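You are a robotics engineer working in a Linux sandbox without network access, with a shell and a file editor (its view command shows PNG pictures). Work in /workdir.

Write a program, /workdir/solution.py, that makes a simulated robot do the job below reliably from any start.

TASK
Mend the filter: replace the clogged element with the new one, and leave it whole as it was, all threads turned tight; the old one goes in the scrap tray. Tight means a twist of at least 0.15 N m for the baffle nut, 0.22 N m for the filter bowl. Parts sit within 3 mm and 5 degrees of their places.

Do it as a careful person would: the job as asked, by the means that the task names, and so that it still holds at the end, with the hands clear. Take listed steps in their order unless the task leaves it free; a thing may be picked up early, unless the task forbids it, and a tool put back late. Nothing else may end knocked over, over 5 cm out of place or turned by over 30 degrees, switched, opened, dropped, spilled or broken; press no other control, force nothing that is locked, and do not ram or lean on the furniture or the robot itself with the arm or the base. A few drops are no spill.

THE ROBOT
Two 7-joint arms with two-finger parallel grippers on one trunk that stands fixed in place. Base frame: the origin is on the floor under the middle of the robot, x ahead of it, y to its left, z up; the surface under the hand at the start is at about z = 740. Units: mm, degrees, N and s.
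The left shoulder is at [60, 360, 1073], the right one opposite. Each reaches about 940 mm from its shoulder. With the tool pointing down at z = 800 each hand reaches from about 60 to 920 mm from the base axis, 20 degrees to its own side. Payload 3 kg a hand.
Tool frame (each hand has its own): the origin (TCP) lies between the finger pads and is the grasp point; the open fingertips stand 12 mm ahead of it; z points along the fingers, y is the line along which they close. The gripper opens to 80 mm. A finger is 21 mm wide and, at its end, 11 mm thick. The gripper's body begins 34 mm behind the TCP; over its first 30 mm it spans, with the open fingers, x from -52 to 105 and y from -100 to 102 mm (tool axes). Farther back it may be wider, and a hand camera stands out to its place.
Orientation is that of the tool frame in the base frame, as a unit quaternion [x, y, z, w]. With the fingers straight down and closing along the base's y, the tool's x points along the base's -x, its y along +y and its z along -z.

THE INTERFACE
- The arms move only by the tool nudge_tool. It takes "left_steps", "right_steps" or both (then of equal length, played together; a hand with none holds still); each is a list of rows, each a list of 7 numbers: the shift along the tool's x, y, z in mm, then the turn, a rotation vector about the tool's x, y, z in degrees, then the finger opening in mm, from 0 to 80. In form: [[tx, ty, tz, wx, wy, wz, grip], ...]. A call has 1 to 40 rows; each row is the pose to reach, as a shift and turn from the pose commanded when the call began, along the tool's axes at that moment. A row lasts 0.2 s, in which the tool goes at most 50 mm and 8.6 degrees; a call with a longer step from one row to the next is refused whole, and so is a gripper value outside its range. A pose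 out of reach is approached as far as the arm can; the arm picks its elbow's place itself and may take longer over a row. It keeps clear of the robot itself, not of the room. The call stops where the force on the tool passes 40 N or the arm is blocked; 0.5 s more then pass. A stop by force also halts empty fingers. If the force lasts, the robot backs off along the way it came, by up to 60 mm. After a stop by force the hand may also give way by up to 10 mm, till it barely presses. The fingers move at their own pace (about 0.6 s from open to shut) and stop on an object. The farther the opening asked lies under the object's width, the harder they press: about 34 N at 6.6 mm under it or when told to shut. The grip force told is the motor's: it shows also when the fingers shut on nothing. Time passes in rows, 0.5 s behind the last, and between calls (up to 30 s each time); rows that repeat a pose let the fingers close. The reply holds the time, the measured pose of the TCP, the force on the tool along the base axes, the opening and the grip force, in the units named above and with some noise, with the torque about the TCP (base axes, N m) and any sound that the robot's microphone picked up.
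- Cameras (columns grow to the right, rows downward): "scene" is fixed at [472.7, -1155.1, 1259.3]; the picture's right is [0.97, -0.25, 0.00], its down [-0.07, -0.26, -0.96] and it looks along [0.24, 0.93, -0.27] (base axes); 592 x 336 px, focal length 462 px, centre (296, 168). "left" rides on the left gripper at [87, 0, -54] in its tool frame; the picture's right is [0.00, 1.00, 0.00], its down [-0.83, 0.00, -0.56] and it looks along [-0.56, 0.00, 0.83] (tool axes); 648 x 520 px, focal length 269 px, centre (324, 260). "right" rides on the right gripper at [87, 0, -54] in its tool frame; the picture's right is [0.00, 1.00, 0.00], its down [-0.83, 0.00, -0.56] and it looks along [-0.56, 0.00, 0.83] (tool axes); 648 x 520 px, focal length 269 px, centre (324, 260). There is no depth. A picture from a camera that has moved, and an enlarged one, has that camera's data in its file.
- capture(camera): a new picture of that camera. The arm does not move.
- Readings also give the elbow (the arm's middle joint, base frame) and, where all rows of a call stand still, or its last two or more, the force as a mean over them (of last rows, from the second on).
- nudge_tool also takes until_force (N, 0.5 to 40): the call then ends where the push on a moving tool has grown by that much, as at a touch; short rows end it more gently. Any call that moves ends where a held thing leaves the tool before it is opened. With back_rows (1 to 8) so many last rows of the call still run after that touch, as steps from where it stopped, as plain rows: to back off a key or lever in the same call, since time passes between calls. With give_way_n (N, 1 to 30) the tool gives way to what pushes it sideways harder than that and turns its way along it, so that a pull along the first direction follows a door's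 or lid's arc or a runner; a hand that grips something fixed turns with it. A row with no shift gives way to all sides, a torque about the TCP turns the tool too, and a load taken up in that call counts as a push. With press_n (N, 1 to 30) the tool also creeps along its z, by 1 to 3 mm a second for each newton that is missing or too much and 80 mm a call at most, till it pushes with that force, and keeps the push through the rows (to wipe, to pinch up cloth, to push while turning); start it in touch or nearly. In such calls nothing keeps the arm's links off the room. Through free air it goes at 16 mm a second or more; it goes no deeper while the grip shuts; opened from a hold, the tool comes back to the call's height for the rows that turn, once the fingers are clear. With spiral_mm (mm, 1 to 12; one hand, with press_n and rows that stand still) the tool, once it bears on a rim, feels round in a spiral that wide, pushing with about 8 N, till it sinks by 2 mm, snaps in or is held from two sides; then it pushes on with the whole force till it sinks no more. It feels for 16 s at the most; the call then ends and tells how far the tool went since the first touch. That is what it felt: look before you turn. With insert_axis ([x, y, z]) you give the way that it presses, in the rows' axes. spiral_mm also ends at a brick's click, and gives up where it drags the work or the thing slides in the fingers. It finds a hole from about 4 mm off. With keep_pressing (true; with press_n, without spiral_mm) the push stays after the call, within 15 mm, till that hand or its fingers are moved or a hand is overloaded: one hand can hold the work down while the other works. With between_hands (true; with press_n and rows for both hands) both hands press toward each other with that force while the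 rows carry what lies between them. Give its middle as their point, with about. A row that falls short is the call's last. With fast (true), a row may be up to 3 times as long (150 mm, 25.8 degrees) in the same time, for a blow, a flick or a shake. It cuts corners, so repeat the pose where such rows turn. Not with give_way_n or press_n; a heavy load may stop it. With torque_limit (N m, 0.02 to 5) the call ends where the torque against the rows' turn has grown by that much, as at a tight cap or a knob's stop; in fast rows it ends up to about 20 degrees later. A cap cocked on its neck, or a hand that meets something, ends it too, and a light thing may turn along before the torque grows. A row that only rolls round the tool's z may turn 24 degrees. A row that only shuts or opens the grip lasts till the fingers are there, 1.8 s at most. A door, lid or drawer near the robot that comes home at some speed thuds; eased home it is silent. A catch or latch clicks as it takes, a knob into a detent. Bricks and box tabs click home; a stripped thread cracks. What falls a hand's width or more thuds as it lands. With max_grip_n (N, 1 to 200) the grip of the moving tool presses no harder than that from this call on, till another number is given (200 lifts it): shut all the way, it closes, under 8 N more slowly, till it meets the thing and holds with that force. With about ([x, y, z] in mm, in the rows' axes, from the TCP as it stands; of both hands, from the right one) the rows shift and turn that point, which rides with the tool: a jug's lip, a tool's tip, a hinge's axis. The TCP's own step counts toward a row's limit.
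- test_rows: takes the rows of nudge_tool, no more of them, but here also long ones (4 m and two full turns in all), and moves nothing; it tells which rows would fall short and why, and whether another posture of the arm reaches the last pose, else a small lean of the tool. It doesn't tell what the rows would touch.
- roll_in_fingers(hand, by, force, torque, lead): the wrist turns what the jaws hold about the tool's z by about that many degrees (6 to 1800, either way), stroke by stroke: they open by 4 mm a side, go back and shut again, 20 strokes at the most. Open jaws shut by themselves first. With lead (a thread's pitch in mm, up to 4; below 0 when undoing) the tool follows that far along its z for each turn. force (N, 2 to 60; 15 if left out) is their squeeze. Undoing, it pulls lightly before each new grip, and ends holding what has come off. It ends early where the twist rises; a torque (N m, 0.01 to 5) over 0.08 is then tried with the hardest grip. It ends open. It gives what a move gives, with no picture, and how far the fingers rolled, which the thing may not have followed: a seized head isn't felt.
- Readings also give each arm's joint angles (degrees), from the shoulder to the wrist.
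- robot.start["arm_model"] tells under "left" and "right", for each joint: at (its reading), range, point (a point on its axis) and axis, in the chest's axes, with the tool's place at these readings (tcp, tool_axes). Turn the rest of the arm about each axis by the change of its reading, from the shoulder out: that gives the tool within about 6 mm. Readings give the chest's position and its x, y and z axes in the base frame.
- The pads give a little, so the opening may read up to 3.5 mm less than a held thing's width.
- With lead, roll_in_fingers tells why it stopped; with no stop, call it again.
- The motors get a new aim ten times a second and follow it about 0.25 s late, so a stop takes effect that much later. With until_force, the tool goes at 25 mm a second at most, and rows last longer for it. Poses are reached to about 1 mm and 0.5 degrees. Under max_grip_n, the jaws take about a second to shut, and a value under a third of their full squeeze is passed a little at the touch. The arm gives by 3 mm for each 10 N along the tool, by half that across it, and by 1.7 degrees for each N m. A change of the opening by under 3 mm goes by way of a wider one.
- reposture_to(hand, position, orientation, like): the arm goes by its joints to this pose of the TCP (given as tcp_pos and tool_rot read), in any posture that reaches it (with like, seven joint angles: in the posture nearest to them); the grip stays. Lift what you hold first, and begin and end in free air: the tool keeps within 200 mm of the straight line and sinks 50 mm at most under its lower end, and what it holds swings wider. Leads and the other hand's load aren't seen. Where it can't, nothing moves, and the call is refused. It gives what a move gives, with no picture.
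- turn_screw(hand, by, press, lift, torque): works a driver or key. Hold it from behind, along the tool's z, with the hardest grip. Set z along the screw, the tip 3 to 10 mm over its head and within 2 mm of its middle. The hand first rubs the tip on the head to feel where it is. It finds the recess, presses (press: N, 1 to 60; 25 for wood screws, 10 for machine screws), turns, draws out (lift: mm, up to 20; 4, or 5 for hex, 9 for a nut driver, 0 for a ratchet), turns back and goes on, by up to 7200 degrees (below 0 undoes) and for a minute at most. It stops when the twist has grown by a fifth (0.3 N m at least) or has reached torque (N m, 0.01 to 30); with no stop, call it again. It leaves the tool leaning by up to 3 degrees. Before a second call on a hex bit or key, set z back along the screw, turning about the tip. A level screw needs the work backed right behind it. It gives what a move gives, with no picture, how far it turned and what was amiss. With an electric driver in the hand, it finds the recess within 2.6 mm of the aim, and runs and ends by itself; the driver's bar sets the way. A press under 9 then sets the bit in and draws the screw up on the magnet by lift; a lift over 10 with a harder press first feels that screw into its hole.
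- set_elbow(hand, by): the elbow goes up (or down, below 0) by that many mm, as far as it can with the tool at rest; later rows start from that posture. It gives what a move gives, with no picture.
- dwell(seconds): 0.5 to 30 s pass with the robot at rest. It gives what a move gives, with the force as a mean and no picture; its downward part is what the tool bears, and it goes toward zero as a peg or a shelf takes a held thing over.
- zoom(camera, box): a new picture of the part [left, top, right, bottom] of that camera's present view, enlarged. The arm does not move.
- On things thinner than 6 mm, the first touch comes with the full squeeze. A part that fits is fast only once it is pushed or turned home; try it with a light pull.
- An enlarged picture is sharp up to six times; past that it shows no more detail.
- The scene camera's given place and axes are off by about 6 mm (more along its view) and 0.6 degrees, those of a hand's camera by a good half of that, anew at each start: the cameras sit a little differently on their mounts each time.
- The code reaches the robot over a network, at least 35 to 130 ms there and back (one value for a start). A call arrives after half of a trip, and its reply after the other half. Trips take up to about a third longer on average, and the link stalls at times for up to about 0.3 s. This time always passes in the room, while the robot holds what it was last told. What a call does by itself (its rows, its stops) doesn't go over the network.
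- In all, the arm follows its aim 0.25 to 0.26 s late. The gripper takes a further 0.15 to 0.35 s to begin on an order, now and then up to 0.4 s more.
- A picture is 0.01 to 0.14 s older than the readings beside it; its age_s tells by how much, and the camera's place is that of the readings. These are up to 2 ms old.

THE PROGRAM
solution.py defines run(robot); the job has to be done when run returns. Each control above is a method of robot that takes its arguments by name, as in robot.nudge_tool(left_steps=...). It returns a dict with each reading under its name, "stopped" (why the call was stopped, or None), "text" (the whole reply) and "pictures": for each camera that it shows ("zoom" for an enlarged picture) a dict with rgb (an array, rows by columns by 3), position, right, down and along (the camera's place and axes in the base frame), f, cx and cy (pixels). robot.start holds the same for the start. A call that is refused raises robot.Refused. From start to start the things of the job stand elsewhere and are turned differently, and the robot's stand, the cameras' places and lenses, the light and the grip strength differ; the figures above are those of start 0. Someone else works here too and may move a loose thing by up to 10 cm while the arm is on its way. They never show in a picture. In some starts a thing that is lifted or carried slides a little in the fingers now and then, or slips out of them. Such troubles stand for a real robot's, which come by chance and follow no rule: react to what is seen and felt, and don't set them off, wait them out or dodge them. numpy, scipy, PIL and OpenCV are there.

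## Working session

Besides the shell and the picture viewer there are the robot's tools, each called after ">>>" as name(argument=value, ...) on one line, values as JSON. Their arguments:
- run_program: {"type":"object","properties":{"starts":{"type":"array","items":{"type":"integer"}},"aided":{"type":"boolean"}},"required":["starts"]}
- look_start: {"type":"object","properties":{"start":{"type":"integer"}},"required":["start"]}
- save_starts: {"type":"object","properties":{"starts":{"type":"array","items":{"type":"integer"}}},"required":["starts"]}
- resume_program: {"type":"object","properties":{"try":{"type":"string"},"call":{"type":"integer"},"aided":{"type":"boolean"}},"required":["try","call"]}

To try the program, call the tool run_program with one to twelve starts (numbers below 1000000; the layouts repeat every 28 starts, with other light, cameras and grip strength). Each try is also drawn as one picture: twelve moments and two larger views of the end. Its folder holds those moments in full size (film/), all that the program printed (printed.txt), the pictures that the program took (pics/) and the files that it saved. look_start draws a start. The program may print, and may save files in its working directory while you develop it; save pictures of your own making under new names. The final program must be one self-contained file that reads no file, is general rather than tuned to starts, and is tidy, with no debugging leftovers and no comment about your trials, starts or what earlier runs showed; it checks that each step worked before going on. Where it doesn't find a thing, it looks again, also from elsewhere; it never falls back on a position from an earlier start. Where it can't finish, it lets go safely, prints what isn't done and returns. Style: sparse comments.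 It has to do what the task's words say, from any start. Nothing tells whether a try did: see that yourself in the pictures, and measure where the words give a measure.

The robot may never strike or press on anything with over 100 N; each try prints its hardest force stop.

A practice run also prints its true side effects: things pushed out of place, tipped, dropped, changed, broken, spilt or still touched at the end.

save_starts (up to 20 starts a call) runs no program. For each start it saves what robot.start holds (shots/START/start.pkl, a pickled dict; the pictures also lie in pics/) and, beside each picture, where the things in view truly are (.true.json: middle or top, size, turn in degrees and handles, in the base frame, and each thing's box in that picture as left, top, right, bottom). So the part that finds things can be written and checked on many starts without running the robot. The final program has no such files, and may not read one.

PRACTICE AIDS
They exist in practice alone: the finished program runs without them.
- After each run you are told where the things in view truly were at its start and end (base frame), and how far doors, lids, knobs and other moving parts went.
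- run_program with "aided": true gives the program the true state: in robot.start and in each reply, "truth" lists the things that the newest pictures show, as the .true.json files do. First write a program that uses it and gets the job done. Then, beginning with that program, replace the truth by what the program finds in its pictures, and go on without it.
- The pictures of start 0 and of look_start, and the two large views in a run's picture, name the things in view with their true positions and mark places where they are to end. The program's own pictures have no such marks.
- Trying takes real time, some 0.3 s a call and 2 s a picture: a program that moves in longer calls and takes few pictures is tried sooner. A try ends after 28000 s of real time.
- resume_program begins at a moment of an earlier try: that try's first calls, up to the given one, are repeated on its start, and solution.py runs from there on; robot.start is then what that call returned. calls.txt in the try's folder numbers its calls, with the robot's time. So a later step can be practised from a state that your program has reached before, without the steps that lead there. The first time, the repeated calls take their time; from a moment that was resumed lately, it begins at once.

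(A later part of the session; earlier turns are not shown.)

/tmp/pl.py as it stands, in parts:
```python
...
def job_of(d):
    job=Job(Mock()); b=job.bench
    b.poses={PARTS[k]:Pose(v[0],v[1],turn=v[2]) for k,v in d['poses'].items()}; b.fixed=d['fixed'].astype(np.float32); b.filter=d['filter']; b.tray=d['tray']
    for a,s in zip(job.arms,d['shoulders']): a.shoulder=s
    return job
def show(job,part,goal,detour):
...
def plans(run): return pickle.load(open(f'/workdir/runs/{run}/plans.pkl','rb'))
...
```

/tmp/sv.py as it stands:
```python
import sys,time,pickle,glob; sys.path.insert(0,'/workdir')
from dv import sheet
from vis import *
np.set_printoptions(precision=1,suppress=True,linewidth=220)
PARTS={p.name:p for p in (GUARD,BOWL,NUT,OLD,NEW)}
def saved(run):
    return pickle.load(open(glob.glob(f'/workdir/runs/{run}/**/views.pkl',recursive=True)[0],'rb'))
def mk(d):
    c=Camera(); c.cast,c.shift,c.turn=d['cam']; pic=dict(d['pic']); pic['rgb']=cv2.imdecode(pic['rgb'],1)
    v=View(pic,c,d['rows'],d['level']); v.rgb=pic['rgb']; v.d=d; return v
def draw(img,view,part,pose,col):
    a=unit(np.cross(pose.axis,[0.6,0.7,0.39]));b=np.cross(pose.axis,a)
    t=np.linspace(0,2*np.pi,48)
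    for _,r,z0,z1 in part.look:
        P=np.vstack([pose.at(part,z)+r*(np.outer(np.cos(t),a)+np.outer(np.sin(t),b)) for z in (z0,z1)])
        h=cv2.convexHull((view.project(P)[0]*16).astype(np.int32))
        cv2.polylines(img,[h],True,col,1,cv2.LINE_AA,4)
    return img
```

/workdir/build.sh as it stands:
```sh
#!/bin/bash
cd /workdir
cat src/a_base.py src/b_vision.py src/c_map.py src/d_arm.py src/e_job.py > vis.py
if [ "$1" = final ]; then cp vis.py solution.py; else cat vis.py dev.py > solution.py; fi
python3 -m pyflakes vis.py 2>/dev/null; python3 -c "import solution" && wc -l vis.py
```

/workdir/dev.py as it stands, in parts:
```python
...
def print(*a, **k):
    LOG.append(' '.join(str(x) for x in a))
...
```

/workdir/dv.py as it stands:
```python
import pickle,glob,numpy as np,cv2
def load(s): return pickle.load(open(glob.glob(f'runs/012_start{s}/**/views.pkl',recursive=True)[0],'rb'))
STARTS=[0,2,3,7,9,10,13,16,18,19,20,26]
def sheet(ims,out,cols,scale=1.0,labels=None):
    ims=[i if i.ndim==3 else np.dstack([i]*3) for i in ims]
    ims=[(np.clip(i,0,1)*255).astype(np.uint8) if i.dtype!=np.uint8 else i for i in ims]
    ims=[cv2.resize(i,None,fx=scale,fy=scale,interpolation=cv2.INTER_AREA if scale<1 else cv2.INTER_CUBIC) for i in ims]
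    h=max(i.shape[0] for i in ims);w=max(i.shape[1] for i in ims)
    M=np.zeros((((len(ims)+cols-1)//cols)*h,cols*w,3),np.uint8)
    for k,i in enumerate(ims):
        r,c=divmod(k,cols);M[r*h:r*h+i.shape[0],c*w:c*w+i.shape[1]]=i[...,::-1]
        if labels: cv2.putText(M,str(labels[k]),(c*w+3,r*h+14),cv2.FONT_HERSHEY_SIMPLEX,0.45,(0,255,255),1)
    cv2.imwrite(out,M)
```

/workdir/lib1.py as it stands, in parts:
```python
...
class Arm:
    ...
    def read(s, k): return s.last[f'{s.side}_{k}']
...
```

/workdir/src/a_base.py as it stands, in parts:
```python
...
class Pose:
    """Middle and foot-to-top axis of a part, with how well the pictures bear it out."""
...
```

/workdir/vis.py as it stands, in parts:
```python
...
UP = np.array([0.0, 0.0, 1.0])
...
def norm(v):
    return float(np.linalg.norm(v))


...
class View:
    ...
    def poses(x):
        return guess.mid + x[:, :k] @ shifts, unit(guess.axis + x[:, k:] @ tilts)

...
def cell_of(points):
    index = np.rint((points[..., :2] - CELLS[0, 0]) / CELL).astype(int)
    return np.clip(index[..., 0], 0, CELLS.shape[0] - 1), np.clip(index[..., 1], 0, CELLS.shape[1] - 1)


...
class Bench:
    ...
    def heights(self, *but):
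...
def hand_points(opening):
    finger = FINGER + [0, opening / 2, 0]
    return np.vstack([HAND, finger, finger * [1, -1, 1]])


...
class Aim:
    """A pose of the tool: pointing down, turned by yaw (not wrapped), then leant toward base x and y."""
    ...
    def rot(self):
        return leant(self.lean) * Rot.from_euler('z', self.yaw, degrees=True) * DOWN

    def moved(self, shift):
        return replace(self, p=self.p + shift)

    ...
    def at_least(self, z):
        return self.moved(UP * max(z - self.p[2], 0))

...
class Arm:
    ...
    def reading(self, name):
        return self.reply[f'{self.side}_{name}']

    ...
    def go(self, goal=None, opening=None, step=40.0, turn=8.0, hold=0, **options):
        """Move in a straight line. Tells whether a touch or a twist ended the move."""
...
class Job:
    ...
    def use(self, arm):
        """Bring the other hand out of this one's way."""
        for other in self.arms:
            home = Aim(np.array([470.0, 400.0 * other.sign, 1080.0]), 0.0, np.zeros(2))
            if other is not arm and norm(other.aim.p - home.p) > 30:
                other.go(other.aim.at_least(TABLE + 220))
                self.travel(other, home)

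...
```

```bash
cd /workdir && grep -n -A60 "fit the new" runs/026_start7/log.txt | cut -c1-210 | head -60; ls runs/026_start7 runs/026_start7/pics | head -30
```

```text
47:Trouble on the way to fit the new element: the new element is not where it was.
48-  t566 examine new element [ 906.3 -214.2  758. ] t0 s0.90 -> [ 963.5 -221.7  753.5] t90 s0.27 T[857, -258, 758] t0 y-91
49-  t588 examine new element [ 857.  -259.1  755.8] t0 s0.92 -> [ 858.  -257.8  758. ] t0 s0.91 T[857, -258, 758] t0 y-91
50-  t588 LOCATED new element [ 858.  -257.8  758. ] t0 s0.91 axis [  0.   0. 100.] T[857, -258, 758] t0 y-91
51-  t588 #198 plan new element right [ 858.  -257.8  767. ] yaw 30 [8.7 5. ] h27 o48 -> [729.8   9.4 824. ] goal
52-  t602 confirm new element [ 858.  -257.8  758. ] -> [ 856.7 -258.7  758. ] t0 s0.76 T[857, -258, 758] t0 y-91 
53-  t610 deliver [730.9  10.  832.5] yaw 30 [8.6 5. ]
54-   t618 r [795.9, -122.2, 928.7] w0.0 F[0, 0, 0] INJECTED SLIP 
55:Trouble on the way to fit the new element: the new element slipped from the fingers.
56-  t628 examine new element [ 795.  -122.7  758. ] t0 s0.00 -> [ 839.5 -171.5  758. ] t0 s0.00 T[725, -89, 752] t90 y-24
57-  t645 examine new element [723.8 -89.  753.2] t87 s0.91 -> [724.7 -89.3 753.5] t90 s0.98 T[725, -89, 752] t90 y-24
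58-  t645 LOCATED new element [724.7 -89.3 753.5] t90 s0.98 axis [-41. -91.   0.] T[725, -89, 752] t90 y-24
59-  t645 #231 plan new element right [721.  -97.5 757.4] yaw 66 [ -8.2 -18.2] h27 o43 -> [ 590.  -220.   753.5] LYING
60-  t658 confirm new element [724.7 -89.3 753.5] -> [722.4 -89.  753.5] t90 s0.80 T[725, -89, 752] t90 y-24 
61-   t661 r [718.9, -96.0, 765.1] w43.0 F[0, 0, 0] row 5: touch 
62:Trouble on the way to fit the new element: something is in the way.
63-  t675 examine new element [722.4 -89.  753.5] t90 s0.98 -> [725.2 -89.8 753.5] t90 s0.99 T[725, -89, 752] t90 y-24
64-  t675 LOCATED new element [725.2 -89.8 753.5] t90 s0.99 axis [42. 91.  0.] T[725, -89, 752] t90 y-24
65-  t675 #248 plan new element right [729.  -81.6 754.5] yaw 105 [ 0. -0.] h27 o69 -> [ 590.  -220.   753.5] LYING
66-  t686 confirm new element [725.2 -89.8 753.5] -> [724.1 -89.1 753.5] t90 s0.79 T[725, -89, 752] t90 y-24 
67-   t688 r [727.4, -79.1, 781.8] w68.9 F[0, 0, 0] row 3: touch 
68:Trouble on the way to fit the new element: something is in the way.
69-  t703 examine new element [724.1 -89.1 753.5] t90 s0.99 -> [724.1 -88.7 753.5] t90 s0.99 T[725, -89, 752] t90 y-24
70-  t703 LOCATED new element [724.1 -88.7 753.5] t90 s0.99 axis [41. 91.  0.] T[725, -89, 752] t90 y-24
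71-   test: right hand would fall short: row 5, 6, 7 (row 5: joint 7 at its end (1 is at the shoulder); short by 1.0 mm and 64.0 deg
72-   test: right hand would fall short: row 5, 6, 7 (row 5: joint 7 at its end (1 is at the shoulder); short by 1.0 mm and 64.0 deg
73-  t703 #267 plan new element right [720.4 -96.9 757.4] yaw 66 [ -8.2 -18.2] h27 o43 -> [ 590.  -220.   753.5] LYING
74-  t714 confirm new element [724.1 -88.7 753.5] -> [724.9 -88.6 753.5] t90 s0.80 T[725, -89, 752] t90 y-24 
75-   t718 r [724.4, -94.2, 768.7] w43.0 F[0, 0, 0] row 5: touch 
76:Trouble on the way to fit the new element: something is in the way.
77-  t732 examine new element [724.9 -88.6 753.5] t90 s0.99 -> [724.4 -89.4 753.5] t90 s0.98 T[725, -89, 752] t90 y-24
78-  t732 LOCATED new element [724.4 -89.4 753.5] t90 s0.98 axis [-41. -91.   0.] T[725, -89, 752] t90 y-24
79-   test: right hand would fall short: row 5, 6, 7 (row 5: joint 7 at its end (1 is at the shoulder); short by 1.0 mm and 64.0 deg
80-   test: right hand would fall short: row 5, 6, 7 (row 5: joint 7 at its end (1 is at the shoulder); short by 1.0 mm and 64.0 deg
81-  t732 #286 plan new element right [728.  -81.2 754.5] yaw 106 [ 0. -0.] h27 o69 -> [ 590.  -220.   753.5] LYING
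82-  t742 confirm new element [724.4 -89.4 753.5] -> [725.6 -90.2 753.5] t90 s0.80 T[725, -89, 752] t90 y-24 
83-   t744 r [730.5, -83.7, 783.7] w69.1 F[0, 0, 0] row 3: touch 
84:Trouble on the way to fit the new element: something is in the way.
85-  t758 examine new element [725.6 -90.2 753.5] t90 s0.98 -> [724.2 -89.2 753.5] t90 s0.98 T[725, -89, 752] t90 y-24
86-  t758 LOCATED new element [724.2 -89.2 753.5] t90 s0.98 axis [42. 91.  0.] T[725, -89, 752] t90 y-24
87-   test: right hand would fall short: row 5, 6, 7 (row 5: joint 7 at its end (1 is at the shoulder); short by 1.0 mm and 63.0 deg
88-   test: right hand would fall short: row 5, 6, 7 (row 5: joint 7 at its end (1 is at the shoulder); short by 1.0 mm and 63.0 deg
89-   test: right hand would fall short: row 5, 6, 7 (row 5: joint 7 at its end (1 is at the shoulder); short by 1.0 mm and 64.0 deg
90-   test: right hand would fall short: row 5, 6, 7 (row 5: joint 7 at its end (1 is at the shoulder); short by 1.0 mm and 64.0 deg
91-  t758 #307 plan new element right [720.5 -97.4 757.4] yaw 65 [ -8.3 -18.2] h27 o43 -> [ 590.  -220.   753.5] LYING
92-  t772 confirm new element [724.2 -89.2 753.5] -> [724.3 -90.4 753.5] t90 s0.80 T[725, -89, 752] t90 y-24 
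93-   t775 r [721.5, -97.0, 766.1] w43.1 F[0, 0, 0] row 5: touch 
94:Trouble on the way to fit the new element: something is in the way.
95-  t789 examine new element [724.3 -90.4 753.5] t90 s0.98 -> [724.2 -88.6 753.5] t90 s0.98 T[725, -89, 752] t90 y-24
96-  t789 LOCATED new element [724.2 -88.6 753.5] t90 s0.98 axis [-40. -92.   0.] T[725, -89, 752] t90 y-24
97-   test: right hand would fall short: row 5, 6, 7 (row 5: joint 7 at its end (1 is at the shoulder); short by 1.0 mm and 64.0 deg
98-   test: right hand would fall short: row 5, 6, 7 (row 5: joint 7 at its end (1 is at the shoulder); short by 1.0 mm and 64.0 deg
99-   test: right hand would fall short: row 5, 6, 7 (row 5: joint 7 at its end (1 is at the shoulder); short by 1.0 mm and 64.0 deg
100-   test: right hand would fall short: row 5, 6, 7 (row 5: joint 7 at its end (1 is at the shoulder); short by 1.0 mm and 64.0 deg
101-  t789 #328 plan new element right [727.8 -80.4 754.5] yaw 106 [ 0. -0.] h27 o69 -> [ 590.  -220.   753.5] LYING
102-  t799 confirm new element [724.2 -88.6 753.5] -> [726.1 -92.1 753.5] t90 s0.80 T[725, -89, 752] t90 y-24 
103-   t802 r [729.2, -83.3, 783.9] w68.9 F[0, 0, 3] row 3: touch 
104:Trouble on the way to fit the new element: something is in the way.
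105:Stopped: 8 tries to fit the new element failed. Not done: fit the new element; fit the baffle nut; fit the filter bowl; fit the bowl guard; see that the clogged element is still in the tray.
106-END t 809.9 cpu 80.860402941
runs/026_start7:
calls.txt
film
film.png
log.txt
pics
plans.pkl
printed.txt
solution.py
views.pkl

runs/026_start7/pics:
000_left.json
000_left.png
000_right.json
000_right.png
000_scene.json
000_scene.png
004_left.json
004_left.png
009_right.json
009_right.png
012_right.json
012_right.png
017_left.json
017_left.png
018_zoom.json
018_zoom.png
020_left.json
020_left.png
```

```bash
cd /workdir && for s in 27 11 2 101; do echo "== $s"; grep -B3 -A5 "INJECTED" runs/026_start$s/log.txt | tail -9 | cut -c1-170; tail -3 runs/026_start$s/log.txt | cut -c1-150; done
```

```text
== 27
  t970 #383 plan filter bowl right [663.2  62.  811. ] yaw 60 [0. 0.] h71 o69 -> [730.5 -90.3 847. ] goal
  t975 confirm filter bowl [663.2  62.  791. ] -> [662.1  62.5 791. ] t0 s0.98 T[662, 61, 791] t0 y-114 
  t984 deliver [730.9 -89.5 867.7] yaw 60 [0.1 0.1]
   t990 r [690.9, -3.1, 954.6] w0.0 F[0, 0, 0] INJECTED SLIP ['heard: thud, thud, thud']
Trouble on the way to fit the filter bowl: the filter bowl slipped from the fingers.
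  t1000 examine filter bowl [690.6  -3.9 791. ] t0 s0.00 -> [727.7 -61.  791. ] t0 s0.11 T[762, 509, 24] t90 y-178
  t1056 examine filter bowl [721.5 -76.3 734.6] t122 s0.34 -> [739.5 -61.3 791.6] t29 s0.13 T[762, 509, 24] t90 y-178
  t1188 examine filter bowl [735.4 -54.4 779.3] t27 s0.43 -> [737.  -88.9 782.5] t85 s0.24 T[762, 509, 24] t90 y-178
  t1254 examine filter bowl [ 735.  -122.7  782.3] t28 s0.33 -> [737.8 -84.2 764. ] t90 s0.47 T[762, 509, 24] t90 y-178
  t1254 examine filter bowl [ 735.  -122.7  782.3] t28 s0.33 -> [737.8 -84.2 764. ] t90 s0.47 T[762, 509, 24] t90 y-178
Stopped: the filter bowl was not found. Not done: fit the filter bowl; fit the bowl guard; see that the clogged element is still in the tray.
END t 1276.0 cpu 213.344587443
== 11
  t945 #335 plan filter bowl right [614.2 128.7 811. ] yaw 105 [0. 0.] h71 o69 -> [729.9   9.2 847. ] goal
  t950 confirm filter bowl [614.2 128.7 791. ] -> [614.3 127.7 791. ] t0 s0.98 T[615, 129, 791] t0 y-30 
  t958 deliver [729.8   9.5 868. ] yaw 105 [ 0.  -0.1]
   t965 r [712.3, 26.4, 954.0] w0.1 F[0, 0, 0] INJECTED SLIP ['heard: thud']
Trouble on the way to fit the filter bowl: the filter bowl slipped from the fingers.
  t976 examine filter bowl [729.9   9.2 847. ] t0 s0.00 -> [742.5   1.8 823.6] t20 s0.45 T[320, 458, 24] t90 y55
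  t1016 examine filter bowl [744.2   5.4 823.3] t18 s0.31 -> [745.6   6.3 821.4] t19 s0.47 T[320, 458, 24] t90 y55
  t1089 examine filter bowl [749.7  -3.2 803.3] t17 s0.45 -> [742.6   1.8 821. ] t18 s0.51 T[320, 458, 24] t90 y55
  t1119 examine filter bowl [727.   11.  769.8] t83 s0.31 -> [740.2  15.4 764. ] t90 s0.29 T[320, 458, 24] t90 y55
  t1119 examine filter bowl [727.   11.  769.8] t83 s0.31 -> [740.2  15.4 764. ] t90 s0.29 T[320, 458, 24] t90 y55
Stopped: the filter bowl was not found. Not done: fit the filter bowl; fit the bowl guard; see that the clogged element is still in the tray.
END t 1293.0 cpu 339.972715802
== 2
--
   t227 r [730.1, -40.8, 872.3] w69.6 F[0, 0, 0]  ['fingers rolled: -791.0']
   t266 r [729.7, -39.9, 877.8] w45.4 F[0, 0, -1] it has come off its thread and is still held ['fingers rolled: -349.0']
  t269 deliver [637.2 100.  811.6] yaw 180 [-0.  0.]
   t275 r [690.2, 20.6, 955.3] w0.1 F[0, 0, 0] INJECTED SLIP ['heard: thud']
Trouble on the way to take off the filter bowl: the filter bowl slipped from the fingers.
  t289 examine filter bowl [690.8  20.9 791. ] t0 s0.00 -> [730.1   4.7 795.4] t0 s0.19 T[728, -170, 24] t90 y-3
Stopped: the filter bowl was not found. Not done: take off the filter bowl; take off the baffle nut; put the clogged element in the scrap tray; fit the new element; fit t
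END t 490.1 cpu 157.052946946
  t289 examine filter bowl [690.8  20.9 791. ] t0 s0.00 -> [730.1   4.7 795.4] t0 s0.19 T[728, -170, 24] t90 y-3
Stopped: the filter bowl was not found. Not done: take off the filter bowl; take off the baffle nut; put the clogged element in the scrap tray; fit th
END t 490.1 cpu 157.052946946
== 101
   t547 r [730.0, 9.9, 864.7] w31.7 F[0, 0, 0]  ['fingers rolled: -900.0']
   t580 r [730.9, 10.0, 871.5] w19.8 F[0, 0, 0] it has come off its thread and is still held ['fingers rolled: -350.0']
  t584 deliver [591.3 -54.4 761.1] yaw 165 [-11.6   3.1]
   t590 r [659.5, -22.7, 898.7] w0.0 F[0, 0, 0] INJECTED SLIP 
Trouble on the way to take off the baffle nut: the baffle nut slipped from the fingers.
  t606 examine baffle nut [658.2 -22.  749.5] t0 s0.00 -> [698.  -31.1 753.8] t108 s0.31 T[172, -133, 55] t0 y-63
  t630 examine baffle nut [708.5 -34.4 772.5] t42 s0.36 -> [709.3 -34.6 753.8] t108 s0.32 T[172, -133, 55] t0 y-63
  t682 examine baffle nut [693.7  17.1 748.7] t103 s0.53 -> [689.6  18.4 753.8] t108 s0.37 T[172, -133, 55] t0 y-63
  t705 examine baffle nut [743.4 -42.9 745.8] t86 s0.46 -> [717.8 -36.5 753.8] t108 s0.18 T[172, -133, 55] t0 y-63
  t992 examine baffle nut [696.5  43.8 744.2] t100 s0.38 -> [699.1  62.8 749.5] t0 s0.31 T[172, -133, 55] t0 y-63
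Stopped: the baffle nut was not found. Not done: take off the baffle nut; put the clogged element in the scrap tray; fit the new element; fit the baff
END t 1008.2 cpu 283.017350913
```

```bash
cd /workdir && for f in runs/0[12]*_start*/log.txt; do grep -B2 "slipped from" $f | grep -v INJECTED | grep -A2 -B1 -E "w[0-9.]+ F" | grep -E "^ +t[0-9]+ [rl] \[" | sed "s|^|${f:5:12} |" | cut -c1-170; done | tail -40; grep -l "slipped" runs/0*/printed.txt | head
```

```text
023_start11/    t108 r [728.4, 8.8, 989.8] w27.2 F[-1, 0, 0] row 5: the held thing left the tool 
023_start19/    t338 r [727.1, 9.3, 953.5] w11.1 F[0, 0, 0] row 3: the held thing left the tool 
023_start3/l    t109 r [625.5, -121.2, 992.8] w41.2 F[0, 0, 1] row 7: the held thing left the tool ['heard: thud']
023_start8/l    t574 r [588.2, 33.7, 828.9] w0.2 F[0, 0, 0] row 15: the held thing left the tool 
025_start1/l    t1496 r [730.0, -89.3, 916.9] w23.0 F[-1, 0, 0] row 3: the held thing left the tool 
025_start6/l    t91 r [681.2, -250.5, 992.5] w23.5 F[0, 0, 0] row 8: the held thing left the tool ['heard: thud, thud, thud']
026_start0/l    t318 r [730.8, -91.3, 879.5] w46.8 F[0, -1, -1] it has come off its thread and is still held ['fingers rolled: -449.0']
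026_start1/l    t245 r [719.1, -65.6, 954.0] w15.7 F[-1, 1, 0] row 3: the held thing left the tool 
026_start9/l    t740 r [583.2, -49.7, 774.6] w15.6 F[-1, 0, 7] row 20: touch 
026_start9/l    t1566 r [730.7, -92.0, 972.8] w25.3 F[0, 0, 0] row 4: the held thing left the tool 
```

```bash
cd /tmp && python3 pl.py 026_start7 026_start10 026_start0 2>&1 | cut -c1-200; cd /workdir; grep -E "plan|touch|Trouble" runs/026_start10/log.txt | cut -c1-130 | sed -n '8,62p'
```

```text
026_start7
  element [725. -89. 754.] t90 az-114 | lie:183(take 87 r l20 h27 k0) up:255(take 203 r l25 h27 k20) 3s [array([ 590., -220.])]
    then  element [ 590. -220.  754.] t90 az-120 | up:79(take 11 r l30 h27 k0) lie:130(take 13 l l20 h27 k0) 3s [array([ 590., -220.])]
  element [725. -90. 754.] t90 az65 | lie:182(take 86 r l20 h27 k0) up:258(take 206 r l25 h27 k20) 3s [array([ 590., -220.])]
    then  element [ 590. -220.  754.] t90 az-120 | up:79(take 11 r l30 h27 k0) lie:130(take 13 l l20 h27 k0) 3s [array([ 590., -220.])]
026_start10
  er bowl [758.  42. 784.] t63 az5 | up:42(take 5 l l3 h71 k0) lie:65(take 1 l l7 h71 k0) 2s [array([664.,  64.])]
  element [824.  16. 754.] t90 az17 | goal:154(take 130 l l25 h27 k40) up:180(take 130 l l25 h27 k40) 2s [array([830., 101.])]
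026_start0
  l guard [ 760. -382.  768.] t90 az91 | up:34(take 2 r l50 h72 k0) lie:61(take 1 r l30 h72 k0) 2s [array([ 790., -254.])]
  fle nut [ 658. -274.  749.] t107 az27 | lie:115(take 13 r l17 h18 k0) up:175(take 116 r l27 h18 k0) 2s [array([ 584., -240.])]
    then  fle nut [ 584. -240.  754.] t108 az120 | up:83(take 11 r l48 h18 k0) lie:141(take 11 r l43 h18 k0) 2s [array([ 654., -298.])]
  fle nut [ 657. -276.  754.] t108 az28 | up:88(take 29 r l28 h18 k0) lie:114(take 13 r l28 h18 k0) 2s [array([590., -48.])]
  fle nut [ 588. -246.  754.] t108 az124 | up:63(take 11 r l48 h18 k0) lie:111(take 11 r l43 h18 k0) 2s [array([ 654., -298.])]
  element [ 691. -162.  764.] t37 az-104 | goal:38(take 32 r l7 h27 k0) up:48(take 12 r l3 h27 k0) 1s [array([730., -90.])]
Trouble on the way to take off the baffle nut: the baffle nut slipped from the fingers.
  t545 #162 plan baffle nut right [ 779.6 -202.7  758. ] yaw 60 [5.  8.7] h18 o43 -> [ 590.  -158.   749.5] spot
   t562 r [776.5, -209.2, 776.3] w42.4 F[0, 0, 0] row 4: touch 
Trouble on the way to take off the baffle nut: something is in the way.
  t576 #179 plan baffle nut right [ 780.3 -201.8  758. ] yaw 75 [0. 0.] h18 o43 -> [ 798.  -318.   749.5] spot
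   t591 r [779.3, -204.9, 769.6] w42.4 F[0, 0, 0] row 5: touch 
Trouble on the way to take off the baffle nut: something is in the way.
  t606 #196 plan baffle nut right [ 779.5 -202.8  758. ] yaw 60 [5.  8.7] h18 o43 -> [ 590.  -158.   749.5] spot
   t622 r [779.4, -206.4, 771.4] w42.5 F[0, 0, 0] row 5: touch 
Trouble on the way to take off the baffle nut: something is in the way.
  t636 #213 plan baffle nut right [ 779.7 -202.5  758. ] yaw 60 [5.  8.7] h18 o43 -> [ 590.  -158.   749.5] spot
   t654 r [777.7, -206.0, 768.5] w42.5 F[-1, 0, 0] row 5: touch 
Trouble on the way to take off the baffle nut: something is in the way.
  t668 #230 plan baffle nut right [ 780.6 -203.   758. ] yaw 0 [-10.   0.] h18 o43 -> [ 798.  -318.   749.5] spot
   t686 r [780.4, -203.3, 762.2] w43.5 F[0, 0, 0] row 5: touch 
Trouble on the way to take off the baffle nut: something is in the way.
  t699 #247 plan baffle nut right [ 779.6 -201.4  758. ] yaw 180 [-10.   0.] h18 o43 -> [ 590.  -158.   749.5] spot
   t714 r [790.4, -202.7, 803.0] w43.2 F[0, 0, 1] row 1: touch 
Trouble on the way to take off the baffle nut: something is in the way.
  t731 #265 plan baffle nut right [ 779.4 -203.   758. ] yaw 75 [-1.3 -4.8] h18 o43 -> [ 798.  -318.   749.5] spot
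   t758 r [799.5, -318.3, 757.6] w21.3 F[0, 0, 0] row 16: touch 
  t772 #288 plan clogged element left [729.3 -89.2 833. ] yaw -15 [19.3 -5.2] h27 o48 -> [831. 100. 762.] goal
Trouble on the way to put the clogged element in the scrap tray: the clogged element slipped from the fingers.
  t821 #319 plan clogged element left [815.6  13.6 756.9] yaw -21 [ 12.9 -21.2] h27 o69 -> [830. 101. 762.] goal
   t830 l [800.4, 25.9, 790.1] w69.0 F[0, 0, 0] row 2: touch 
Trouble on the way to put the clogged element in the scrap tray: something is in the way.
  t861 #345 plan clogged element left [812.   12.4 757.3] yaw -199 [ 18.1 -22.5] h27 o69 -> [830.  99. 762.] goal
   t876 l [809.2, 18.3, 769.8] w69.1 F[0, 0, 1] row 5: touch 
Trouble on the way to put the clogged element in the scrap tray: something is in the way.
  t912 #373 plan clogged element left [814.3  13.5 757.3] yaw -118 [25.1 14.3] h27 o69 -> [832. 101. 762.] goal
   t925 l [808.8, 12.9, 765.1] w69.1 F[0, 0, 0] row 5: touch 
Trouble on the way to put the clogged element in the scrap tray: something is in the way.
  t958 #399 plan clogged element left [813.2  13.1 757.3] yaw -122 [26.  12.7] h27 o69 -> [838.9 102.7 762. ] goal
   t973 l [808.4, 12.8, 765.4] w69.0 F[0, 0, 1] row 5: touch 
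Trouble on the way to put the clogged element in the scrap tray: something is in the way.
  t1007 #425 plan clogged element left [814.8  12.6 757.8] yaw -160 [23.5  8.6] h27 o43 -> [838.3 102.1 762. ] goal
   t1019 l [802.4, 11.3, 781.5] w43.0 F[0, 0, 0] row 3: touch 
Trouble on the way to put the clogged element in the scrap tray: something is in the way.
  t1055 #452 plan clogged element left [814.   12.1 757.8] yaw 18 [23.8  7.8] h27 o43 -> [842.2 101.2 762. ] goal
   t1065 l [796.8, 7.1, 778.6] w42.7 F[0, 0, 0] row 4: touch 
Trouble on the way to put the clogged element in the scrap tray: something is in the way.
  t1097 #478 plan clogged element left [813.8  12.6 757.3] yaw -119 [25.3 14. ] h27 o69 -> [842.1 103.8 762. ] goal
   t1110 l [808.8, 13.1, 765.8] w69.0 F[-1, 0, 0] row 5: touch 
Trouble on the way to put the clogged element in the scrap tray: something is in the way.
```

```bash
cd /tmp && cat > t30.py <<'EOF'
from pl import *
import sys
ims=[]
for run,n in (('026_start10',162),('026_start10',319),('026_start7',231)):
    d=[d for d in plans(run) if d['n']==n][0]; job=job_of(d); b=job.bench; part=PARTS[d['part']]
    goal=d['goal'] and Pose(*d['goal'],slack=d['tilt'])
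    print({p.name[-7:]:q.mid.round() for p,q in b.poses.items()})
    res=show(job,part,goal,20)
    H=b.heights(); im=cv2.applyColorMap(np.clip((H-740)*2,0,255).astype(np.uint8),cv2.COLORMAP_TURBO)
    c,arm,aim,g,t,_=next(iter(res.values()))
    pts=aim.p+aim.rot.apply(hand_points(g.opening)); H=b.heights(part); i,j=cell_of(pts); low=pts[:,2]<aim.p[2]+45
    im=cv2.resize(im,None,fx=2,fy=2,interpolation=0)
    for a,bb,bad in zip(i[low],j[low],(pts[:,2]<H[i,j])[low]): im[2*a:2*a+2,2*bb:2*bb+2]=(255,255,255) if not bad else (0,0,255)
    y=int(b.filter[1]+700); ims.append(im[::-1,::-1][40:460,1160-y-260:1160-y+300])
cv2.imwrite('/tmp/o.png',np.hstack(ims))
EOF
python3 t30.py; grep -E "new element|green" /workdir/runs/026_start10/log.txt | head -4 | cut -c1-160
```

```text
{'element': array([ 810., -181.,  769.]), 'fle nut': array([ 780., -203.,  750.]), 'er bowl': array([660.,  75., 791.]), 'l guard': array([ 689., -250.,  778.])}
  fle nut [ 780. -203.  750.] t0 az0 | up:48(take 11 r l10 h18 k0) 2s [array([ 590., -158.])]
{'element': array([ 810., -181.,  769.]), 'fle nut': array([ 799., -319.,  750.]), 'er bowl': array([660.,  75., 791.]), 'l guard': array([ 689., -250.,  778.])}
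  element [824.  16. 754.] t90 az17 | goal:154(take 130 l l25 h27 k40) up:180(take 130 l l25 h27 k40) 2s [array([830., 101.])]
{'element': array([725., -89., 754.]), 'fle nut': array([591., -63., 750.]), 'er bowl': array([616., 128., 791.]), 'l guard': array([ 690., -153.,  778.])}
  element [725. -89. 754.] t90 az-114 | lie:183(take 87 r l20 h27 k0) up:255(take 203 r l25 h27 k20) 2s [array([ 590., -220.])]
  t76 examine new element [ 809.4 -180.3  771.5] t1 s0.88 -> [ 809.8 -181.4  769.2] t0 s0.89 T[810, -181, 772] t0 y45
Done: find the filter and the new element.
Stopped: 8 tries to put the clogged element in the scrap tray failed. Not done: put the clogged element in the scrap tray; fit the new element; fit the baffle n
```

View /tmp/o.png

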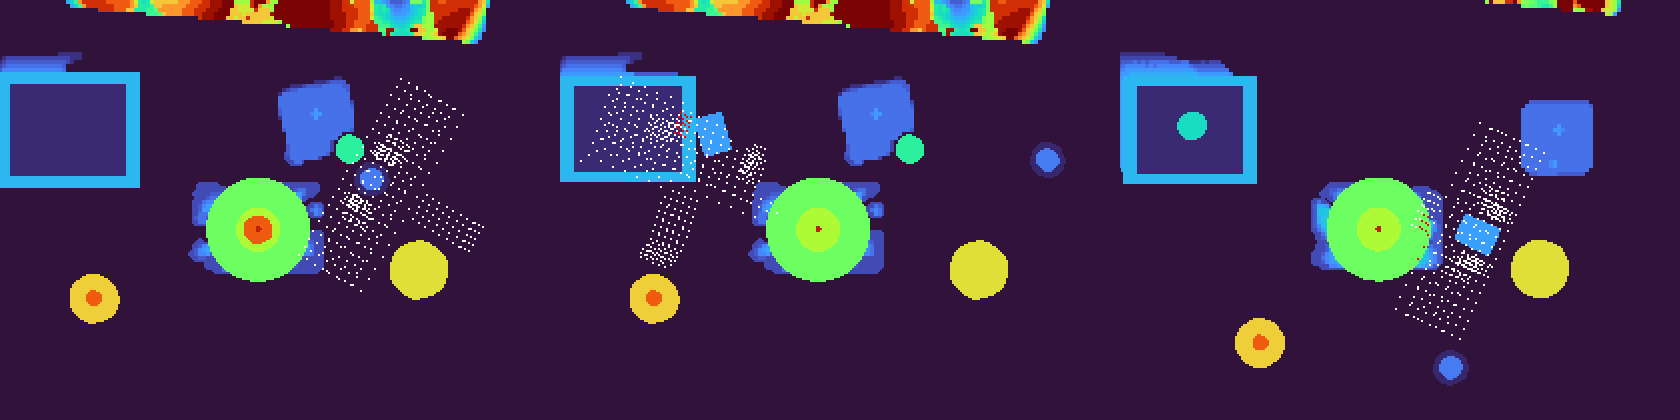

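```bash
cd /tmp && cat > t31.py <<'EOF'
from sv import *
S=saved('026_start10')
V=[d for d in S if d['tag']=='confirm baffle nut' and 540<d['clock']<600]
print([(d['clock'],d['rows']) for d in V]); print({k:(np.round(v['centre']),v['yaw'],v.get('size')) for k,v in V[0]['truth'].items()})
cv2.imwrite('/tmp/o.png',np.hstack([cv2.imdecode(d['pic']['rgb'],1)[...,::-1] for d in V[:2]]))
EOF
python3 t31.py
```

```text
[(558.5, 332), (558.5, None), (587.9, 332), (587.9, None)]Traceback (most recent call last):
  File "/tmp/t31.py", line 4, in <module>
    print([(d['clock'],d['rows']) for d in V]); print({k:(np.round(v['centre']),v['yaw'],v.get('size')) for k,v in V[0]['truth'].items()})
                                                                   ~^^^^^^^^^^
KeyError: 'centre'
```

View /tmp/o.png

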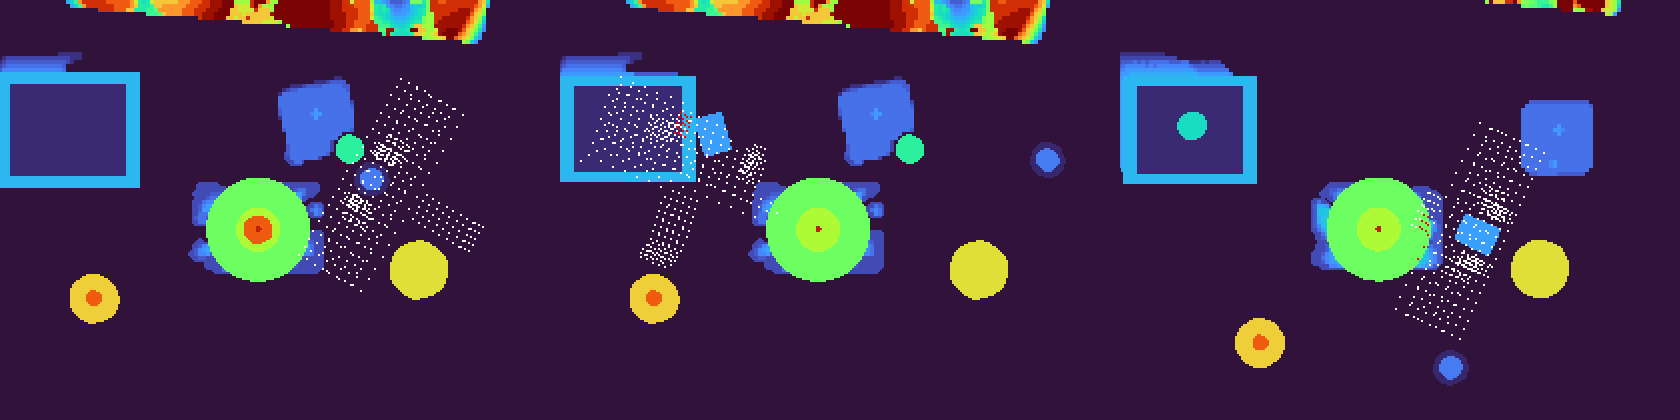

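```bash
cd /tmp && sed -i "s/for k,v in V\[0\]\['truth'\].items()/for k,v in V[0]['truth'].items() if 'centre' in v/" t31.py && python3 t31.py
```

```text
[(558.5, 332), (558.5, None), (587.9, 332), (587.9, None)]
{'new element': (array([ 810., -181.,  772.]), 45.0, [27.0, 27.0, 36.0]), 'baffle nut': (array([ 780., -203.,  749.]), -106.0, [33.0, 33.0, 19.0]), 'filter bowl': (array([663.,  72., 791.]), -152.0, [48.0, 48.0, 102.0]), 'bowl guard': (array([ 688., -251.,  778.]), -88.0, [57.0, 57.0, 76.0]), 'clogged element': (array([730., -90., 824.]), -90.0, [27.0, 27.0, 36.0]), 'spares block': (array([ 837., -151.,  751.]), -80.0, [70.0, 70.0, 23.0]), 'black barrel': (array([ 802., -473.,  809.]), 0.0, [47.0, 47.0, 118.0]), 'leaflet': (array([1030., -114.,  873.]), -95.0, [420.0, 193.0, 265.0]), 'front cap': (array([ 689., -485.,  766.]), -90.0, [56.0, 69.0, 28.0]), 'barrel board': (array([ 740., -510.,  752.]), -90.0, [150.0, 200.0, 24.0]), 'scrap tray': (array([831., 100., 755.]), -89.0, [130.0, 100.0, 30.0]), 'piston rod': (array([ 802., -552.,  843.]), 0.0, [35.0, 35.0, 186.0])}
```

View /tmp/o.png

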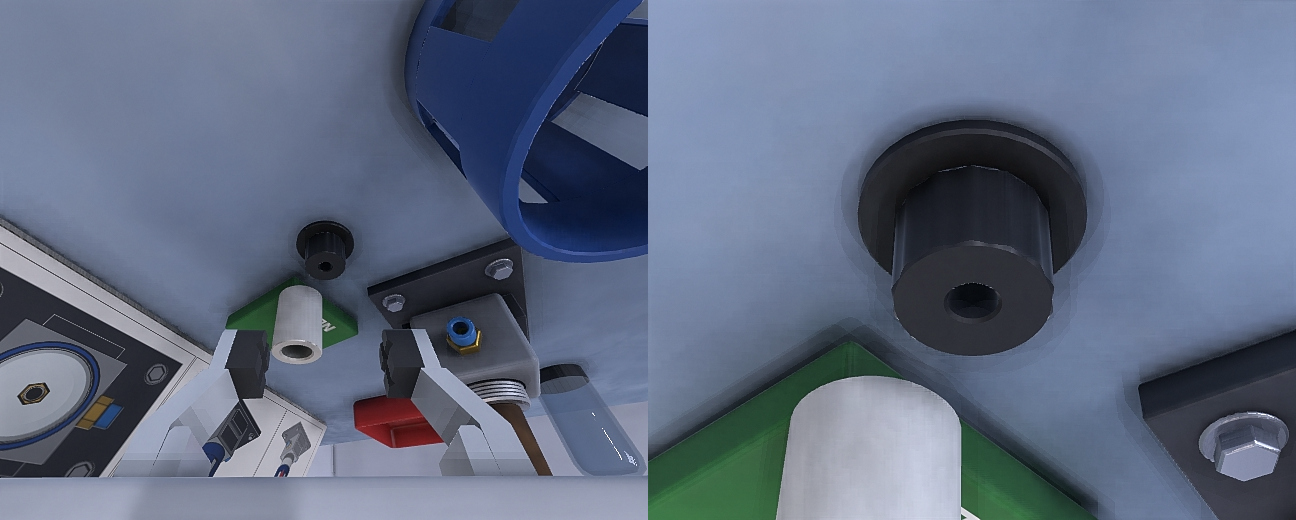

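```bash
cd /workdir && ./build.sh >/dev/null && cat vis.py > solution.py && cat >> solution.py <<'EOF'


def run(robot):
    job = Job(robot); arm = job.arms[0]
    T = [t for t in robot.start['truth'] if t['name'] == 'filter bowl'][0]
    tip = np.array(T['centre']) + [0, 0, 51]
    job.use(arm)
    arm.opening = 0
    out = {}
    for y in (-108, -96, -75, -50, -35, -24, -12, 0, 12, 24, 35, 50, 75, 96, 108):
        for x in list(range(-64, 70, 6)) + list(range(74, 125, 10)):
            if np.hypot(max(abs(x) - 11, 0), max(abs(y) - 27, 0)) < 31 or (x > 70 and abs(y) > 40) or (abs(x) < 20):
                continue
            a = Aim(tip + [x, -y, -30], 0.0, np.zeros(2))
            if np.linalg.norm(a.p - arm.aim.p) > 14:
                arm.go(arm.aim.at_least(tip[2] + 20)); arm.go(a.at_least(tip[2] + 20))
            arm.go(a, hold=1)
            hit = arm.go(a.moved(-32 * UP), step=4, until_force=2.5)
            out[x, y] = (tip[2] - arm.reading('tcp_pos')[2]) if hit else 99
            arm.go(a)
    arm.go(arm.aim.at_least(1000))
    xs = sorted({x for x, y in out})
    lines = ['    ' + ''.join(f'{x:4d}' for x in xs)]
    for y in sorted({y for x, y in out}):
        lines.append(f'{y:4d}' + ''.join('    ' if (x, y) not in out else '   .' if out[x, y] == 99 else f'{out[x, y]:4.0f}' for x in xs))
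    print('\n'.join(lines))
EOF
```

```text
(no output)
```

>>> run_program(starts=[0], aided=true)

```text
start 0: the program crashed; ended at 69 s after 50 calls; force stops 0; side effects: none; picture: runs/027_start0/film.png
truly, at the start (base frame, mm): new element middle [690.0, -162.0, 764.0], turned -51.0 degrees; baffle nut middle [730.0, -90.0, 852.0], turned -90.0 degrees; filter bowl middle [730.0, -90.0, 847.0], turned -90.0 degrees; bowl guard middle [730.0, -90.0, 834.0], turned -90.0 degrees; clogged element middle [730.0, -90.0, 824.0], turned -90.0 degrees; flt scrap top [830.0, 100.0, 744.0], turned -90.0 degrees; spares block middle [674.0, -205.0, 751.0], turned -130.0 degrees; front cap middle [689.0, -485.0, 766.0], turned -90.0 degrees; scrap tray middle [830.0, 100.0, 755.0], turned -90.0 degrees; black barrel middle [802.0, -473.0, 809.0], turned 0.0 degrees; buffer ring middle [695.0, -555.0, 766.0], turned 0.0 degrees; barrel board middle [740.0, -510.0, 752.0], turned -90.0 degrees
truly, at the end (base frame, mm): new element middle [690.0, -162.0, 764.0], turned -51.0 degrees; baffle nut middle [730.0, -90.0, 852.0], turned -90.0 degrees; filter bowl middle [730.0, -90.0, 847.0], turned -90.0 degrees; bowl guard middle [730.0, -90.0, 834.0], turned -90.0 degrees; clogged element middle [730.0, -90.0, 824.0], turned -90.0 degrees; flt scrap top [830.0, 100.0, 744.0], turned -90.0 degrees; scrap tray middle [830.0, 100.0, 755.0], turned -90.0 degrees; spares block middle [674.0, -205.0, 751.0], turned -130.0 degrees; leaflet middle [1055.0, -79.0, 873.0], turned -74.0 degrees
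Traceback (most recent call last):
  File "solution.py", line 1338, in run
    arm.go(a)
    ~~~~~~^^^
  File "solution.py", line 790, in go
    raise Retry(f'the {self.side} arm did not arrive ({self.reply["stopped"] or "out of reach"})')
<run_path>.Retry: the right arm did not arrive (out of reach)
```

```bash
cd /workdir && tail -12 runs/027_start0/calls.txt | cut -c1-200; sed -n 1,8p runs/027_start0/calls.txt | cut -c1-200
```

```text
39 55.9 s nudge_tool
40 56.9 s nudge_tool
41 58.9 s nudge_tool
42 59.7 s nudge_tool
43 60.8 s nudge_tool
44 62.8 s nudge_tool
45 63.8 s nudge_tool
46 64.7 s nudge_tool
47 66.7 s nudge_tool
48 67.5 s nudge_tool
49 68.4 s nudge_tool
50 69.2 s nudge_tool
1 1.3 s nudge_tool
2 3.6 s nudge_tool
3 5.4 s nudge_tool
4 8.1 s nudge_tool
5 9.3 s nudge_tool
6 11.7 s nudge_tool
7 12.6 s nudge_tool
8 13.6 s nudge_tool
```

```bash
cd /workdir && python3 - <<'EOF'
s=open('solution.py').read()
s=s.replace("""            arm.go(a)
    arm.go(arm""","""            try: arm.go(a, step=10, hold=1)
            except Retry: print(x, y, a.p, arm.reply['text'][:400]); return
    arm.go(arm""")
open('solution.py','w').write(s)
EOF
```

```text
(no output)
```

>>> run_program(starts=[0], aided=true)

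```text
start 0: the program ran to its end; ended at 77 s after 50 calls; force stops 0; side effects: none; picture: runs/028_start0/film.png
truly, at the start (base frame, mm): new element middle [690.0, -162.0, 764.0], turned -51.0 degrees; baffle nut middle [730.0, -90.0, 852.0], turned -90.0 degrees; filter bowl middle [730.0, -90.0, 847.0], turned -90.0 degrees; bowl guard middle [730.0, -90.0, 834.0], turned -90.0 degrees; clogged element middle [730.0, -90.0, 824.0], turned -90.0 degrees; flt scrap top [830.0, 100.0, 744.0], turned -90.0 degrees; spares block middle [674.0, -205.0, 751.0], turned -130.0 degrees; front cap middle [689.0, -485.0, 766.0], turned -90.0 degrees; scrap tray middle [830.0, 100.0, 755.0], turned -90.0 degrees; black barrel middle [802.0, -473.0, 809.0], turned 0.0 degrees; buffer ring middle [695.0, -555.0, 766.0], turned 0.0 degrees; barrel board middle [740.0, -510.0, 752.0], turned -90.0 degrees
truly, at the end (base frame, mm): new element middle [690.0, -162.0, 764.0], turned -51.0 degrees; baffle nut middle [730.0, -90.0, 852.0], turned -90.0 degrees; filter bowl middle [730.0, -90.0, 847.0], turned -90.0 degrees; bowl guard middle [730.0, -90.0, 834.0], turned -90.0 degrees; clogged element middle [730.0, -90.0, 824.0], turned -90.0 degrees; flt scrap top [830.0, 100.0, 744.0], turned -90.0 degrees; scrap tray middle [830.0, 100.0, 755.0], turned -90.0 degrees; spares block middle [674.0, -205.0, 751.0], turned -130.0 degrees; leaflet middle [1055.0, -79.0, 873.0], turned -74.0 degrees
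50 -108 [780.  18. 868.] clock: 76.5
left_tcp_pos: [467.5, 401.3, 1080.6]
left_tool_rot: [0.0, 1.0, 0.0, 0.0]
left_wrist_force: [-0.6, 0.0, 0.0]
left_wrist_torque: [0.03, 0.0, 0.04]
left_grip_width: 79.8
left_gripper_force: 0.0
left_joint angles: [1.8, -24.7, -6.9, 142.4, -3.3, 62.2, -2.9]
left_elbow: [3.1, 374.0, 1394.8]
right_tcp_pos: [775.6, 16.2, 861.4]
right_tool_rot: [0.001, 1.0, 0.0, 0.003]
right_wrist_force: [-0.3
```

```bash
cd /workdir && python3 - <<'EOF'
s=open('solution.py').read()
s=s.replace("""    for y in (-108, -96, -75, -50, -35, -24, -12, 0, 12, 24, 35, 50, 75, 96, 108):
        for x in list(range(-64, 70, 6)) + list(range(74, 125, 10)):""","""    for xs in (list(range(-64, 0, 6)), list(range(2, 70, 6)) + list(range(74, 125, 10))):
      for y in (-108, -96, -75, -50, -35, -24, -12, 0, 12, 24, 35, 50, 75, 96, 108):
        for x in xs:""")
s=s.replace("a = Aim(tip + [x, -y, -30], 0.0, np.zeros(2))","a = Aim(tip + [x, -y, -30], 0.0, np.zeros(2)) if x < 0 else Aim(tip + [-x, y, -30], 180.0, np.zeros(2))")
open('solution.py','w').write(s)
EOF
```

```text
(no output)
```

>>> run_program(starts=[0], aided=true)

```text
start 0: the program ran to its end; ended at 1151 s after 761 calls; force stops 0; side effects: none; picture: runs/029_start0/film.png
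truly, at the start (base frame, mm): new element middle [690.0, -162.0, 764.0], turned -51.0 degrees; baffle nut middle [730.0, -90.0, 852.0], turned -90.0 degrees; filter bowl middle [730.0, -90.0, 847.0], turned -90.0 degrees; bowl guard middle [730.0, -90.0, 834.0], turned -90.0 degrees; clogged element middle [730.0, -90.0, 824.0], turned -90.0 degrees; flt scrap top [830.0, 100.0, 744.0], turned -90.0 degrees; spares block middle [674.0, -205.0, 751.0], turned -130.0 degrees; front cap middle [689.0, -485.0, 766.0], turned -90.0 degrees; scrap tray middle [830.0, 100.0, 755.0], turned -90.0 degrees; black barrel middle [802.0, -473.0, 809.0], turned 0.0 degrees; buffer ring middle [695.0, -555.0, 766.0], turned 0.0 degrees; barrel board middle [740.0, -510.0, 752.0], turned -90.0 degrees
truly, at the end (base frame, mm): new element middle [690.0, -162.0, 764.0], turned -51.0 degrees; baffle nut middle [730.0, -90.0, 852.0], turned -90.0 degrees; filter bowl middle [730.0, -90.0, 847.0], turned -90.0 degrees; bowl guard middle [730.0, -90.0, 834.0], turned -90.0 degrees; clogged element middle [730.0, -90.0, 824.0], turned -90.0 degrees; flt scrap top [830.0, 100.0, 744.0], turned -90.0 degrees; scrap tray middle [830.0, 100.0, 755.0], turned -90.0 degrees; spares block middle [674.0, -205.0, 751.0], turned -130.0 degrees; leaflet middle [1055.0, -79.0, 873.0], turned -74.0 degrees
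     -64 -58 -52 -46 -40 -34 -28 -22  20  26  32  38  44  50  56  62  68  74  84  94 104 114 124
-108   .   .  56  53  51  51  51  51  50  50  50  50  51  55  60   .   .                        
 -96   .  60  55  51  50  34  32  33  33  33  33  51  51  55  61   .   .                        
 -75   .  60  55  51  50  33  33  33  34  34  33  48  51  51  60   .   .                        
 -50   .  59  56  51  46  33                  35  42  49  53  61   .   .                        
 -35   .  60  55  50                                  51  54  60   .   .   .   .   .   .   .   .
 -24  61  60  54  49                                  51  53  60   .   .   .   .   .   .   .   .
 -12  62  54  45  45                                  51  54  59   .   .   .  54  48  54   .   .
   0  61  54  45  45                                  50  53  60   .   .  61  54  48  54   .   .
  12   .  55  44  44                                  50  53  59   .   .  61  53  48  55   .   .
  24   .  59  56  50                                  50  54  60   .   .   .   .   .   .   .   .
  35   .  60  56  46                                  45  53  60   .   .   .   .   .   .   .   .
  50  63  59  47  42  36  33                  31  35  42  51  58   .   .                        
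  75   .  60  56  45  41  33  32  29  29  31  33  40  47  54  58   .   .                        
  96   .  60  56  51  51  33  34  33  33  34  34  51  51  52  60   .   .                        
 108   .  60  55  52  50  51  50  50  51  50  51  52  50  54  60   .   .
```

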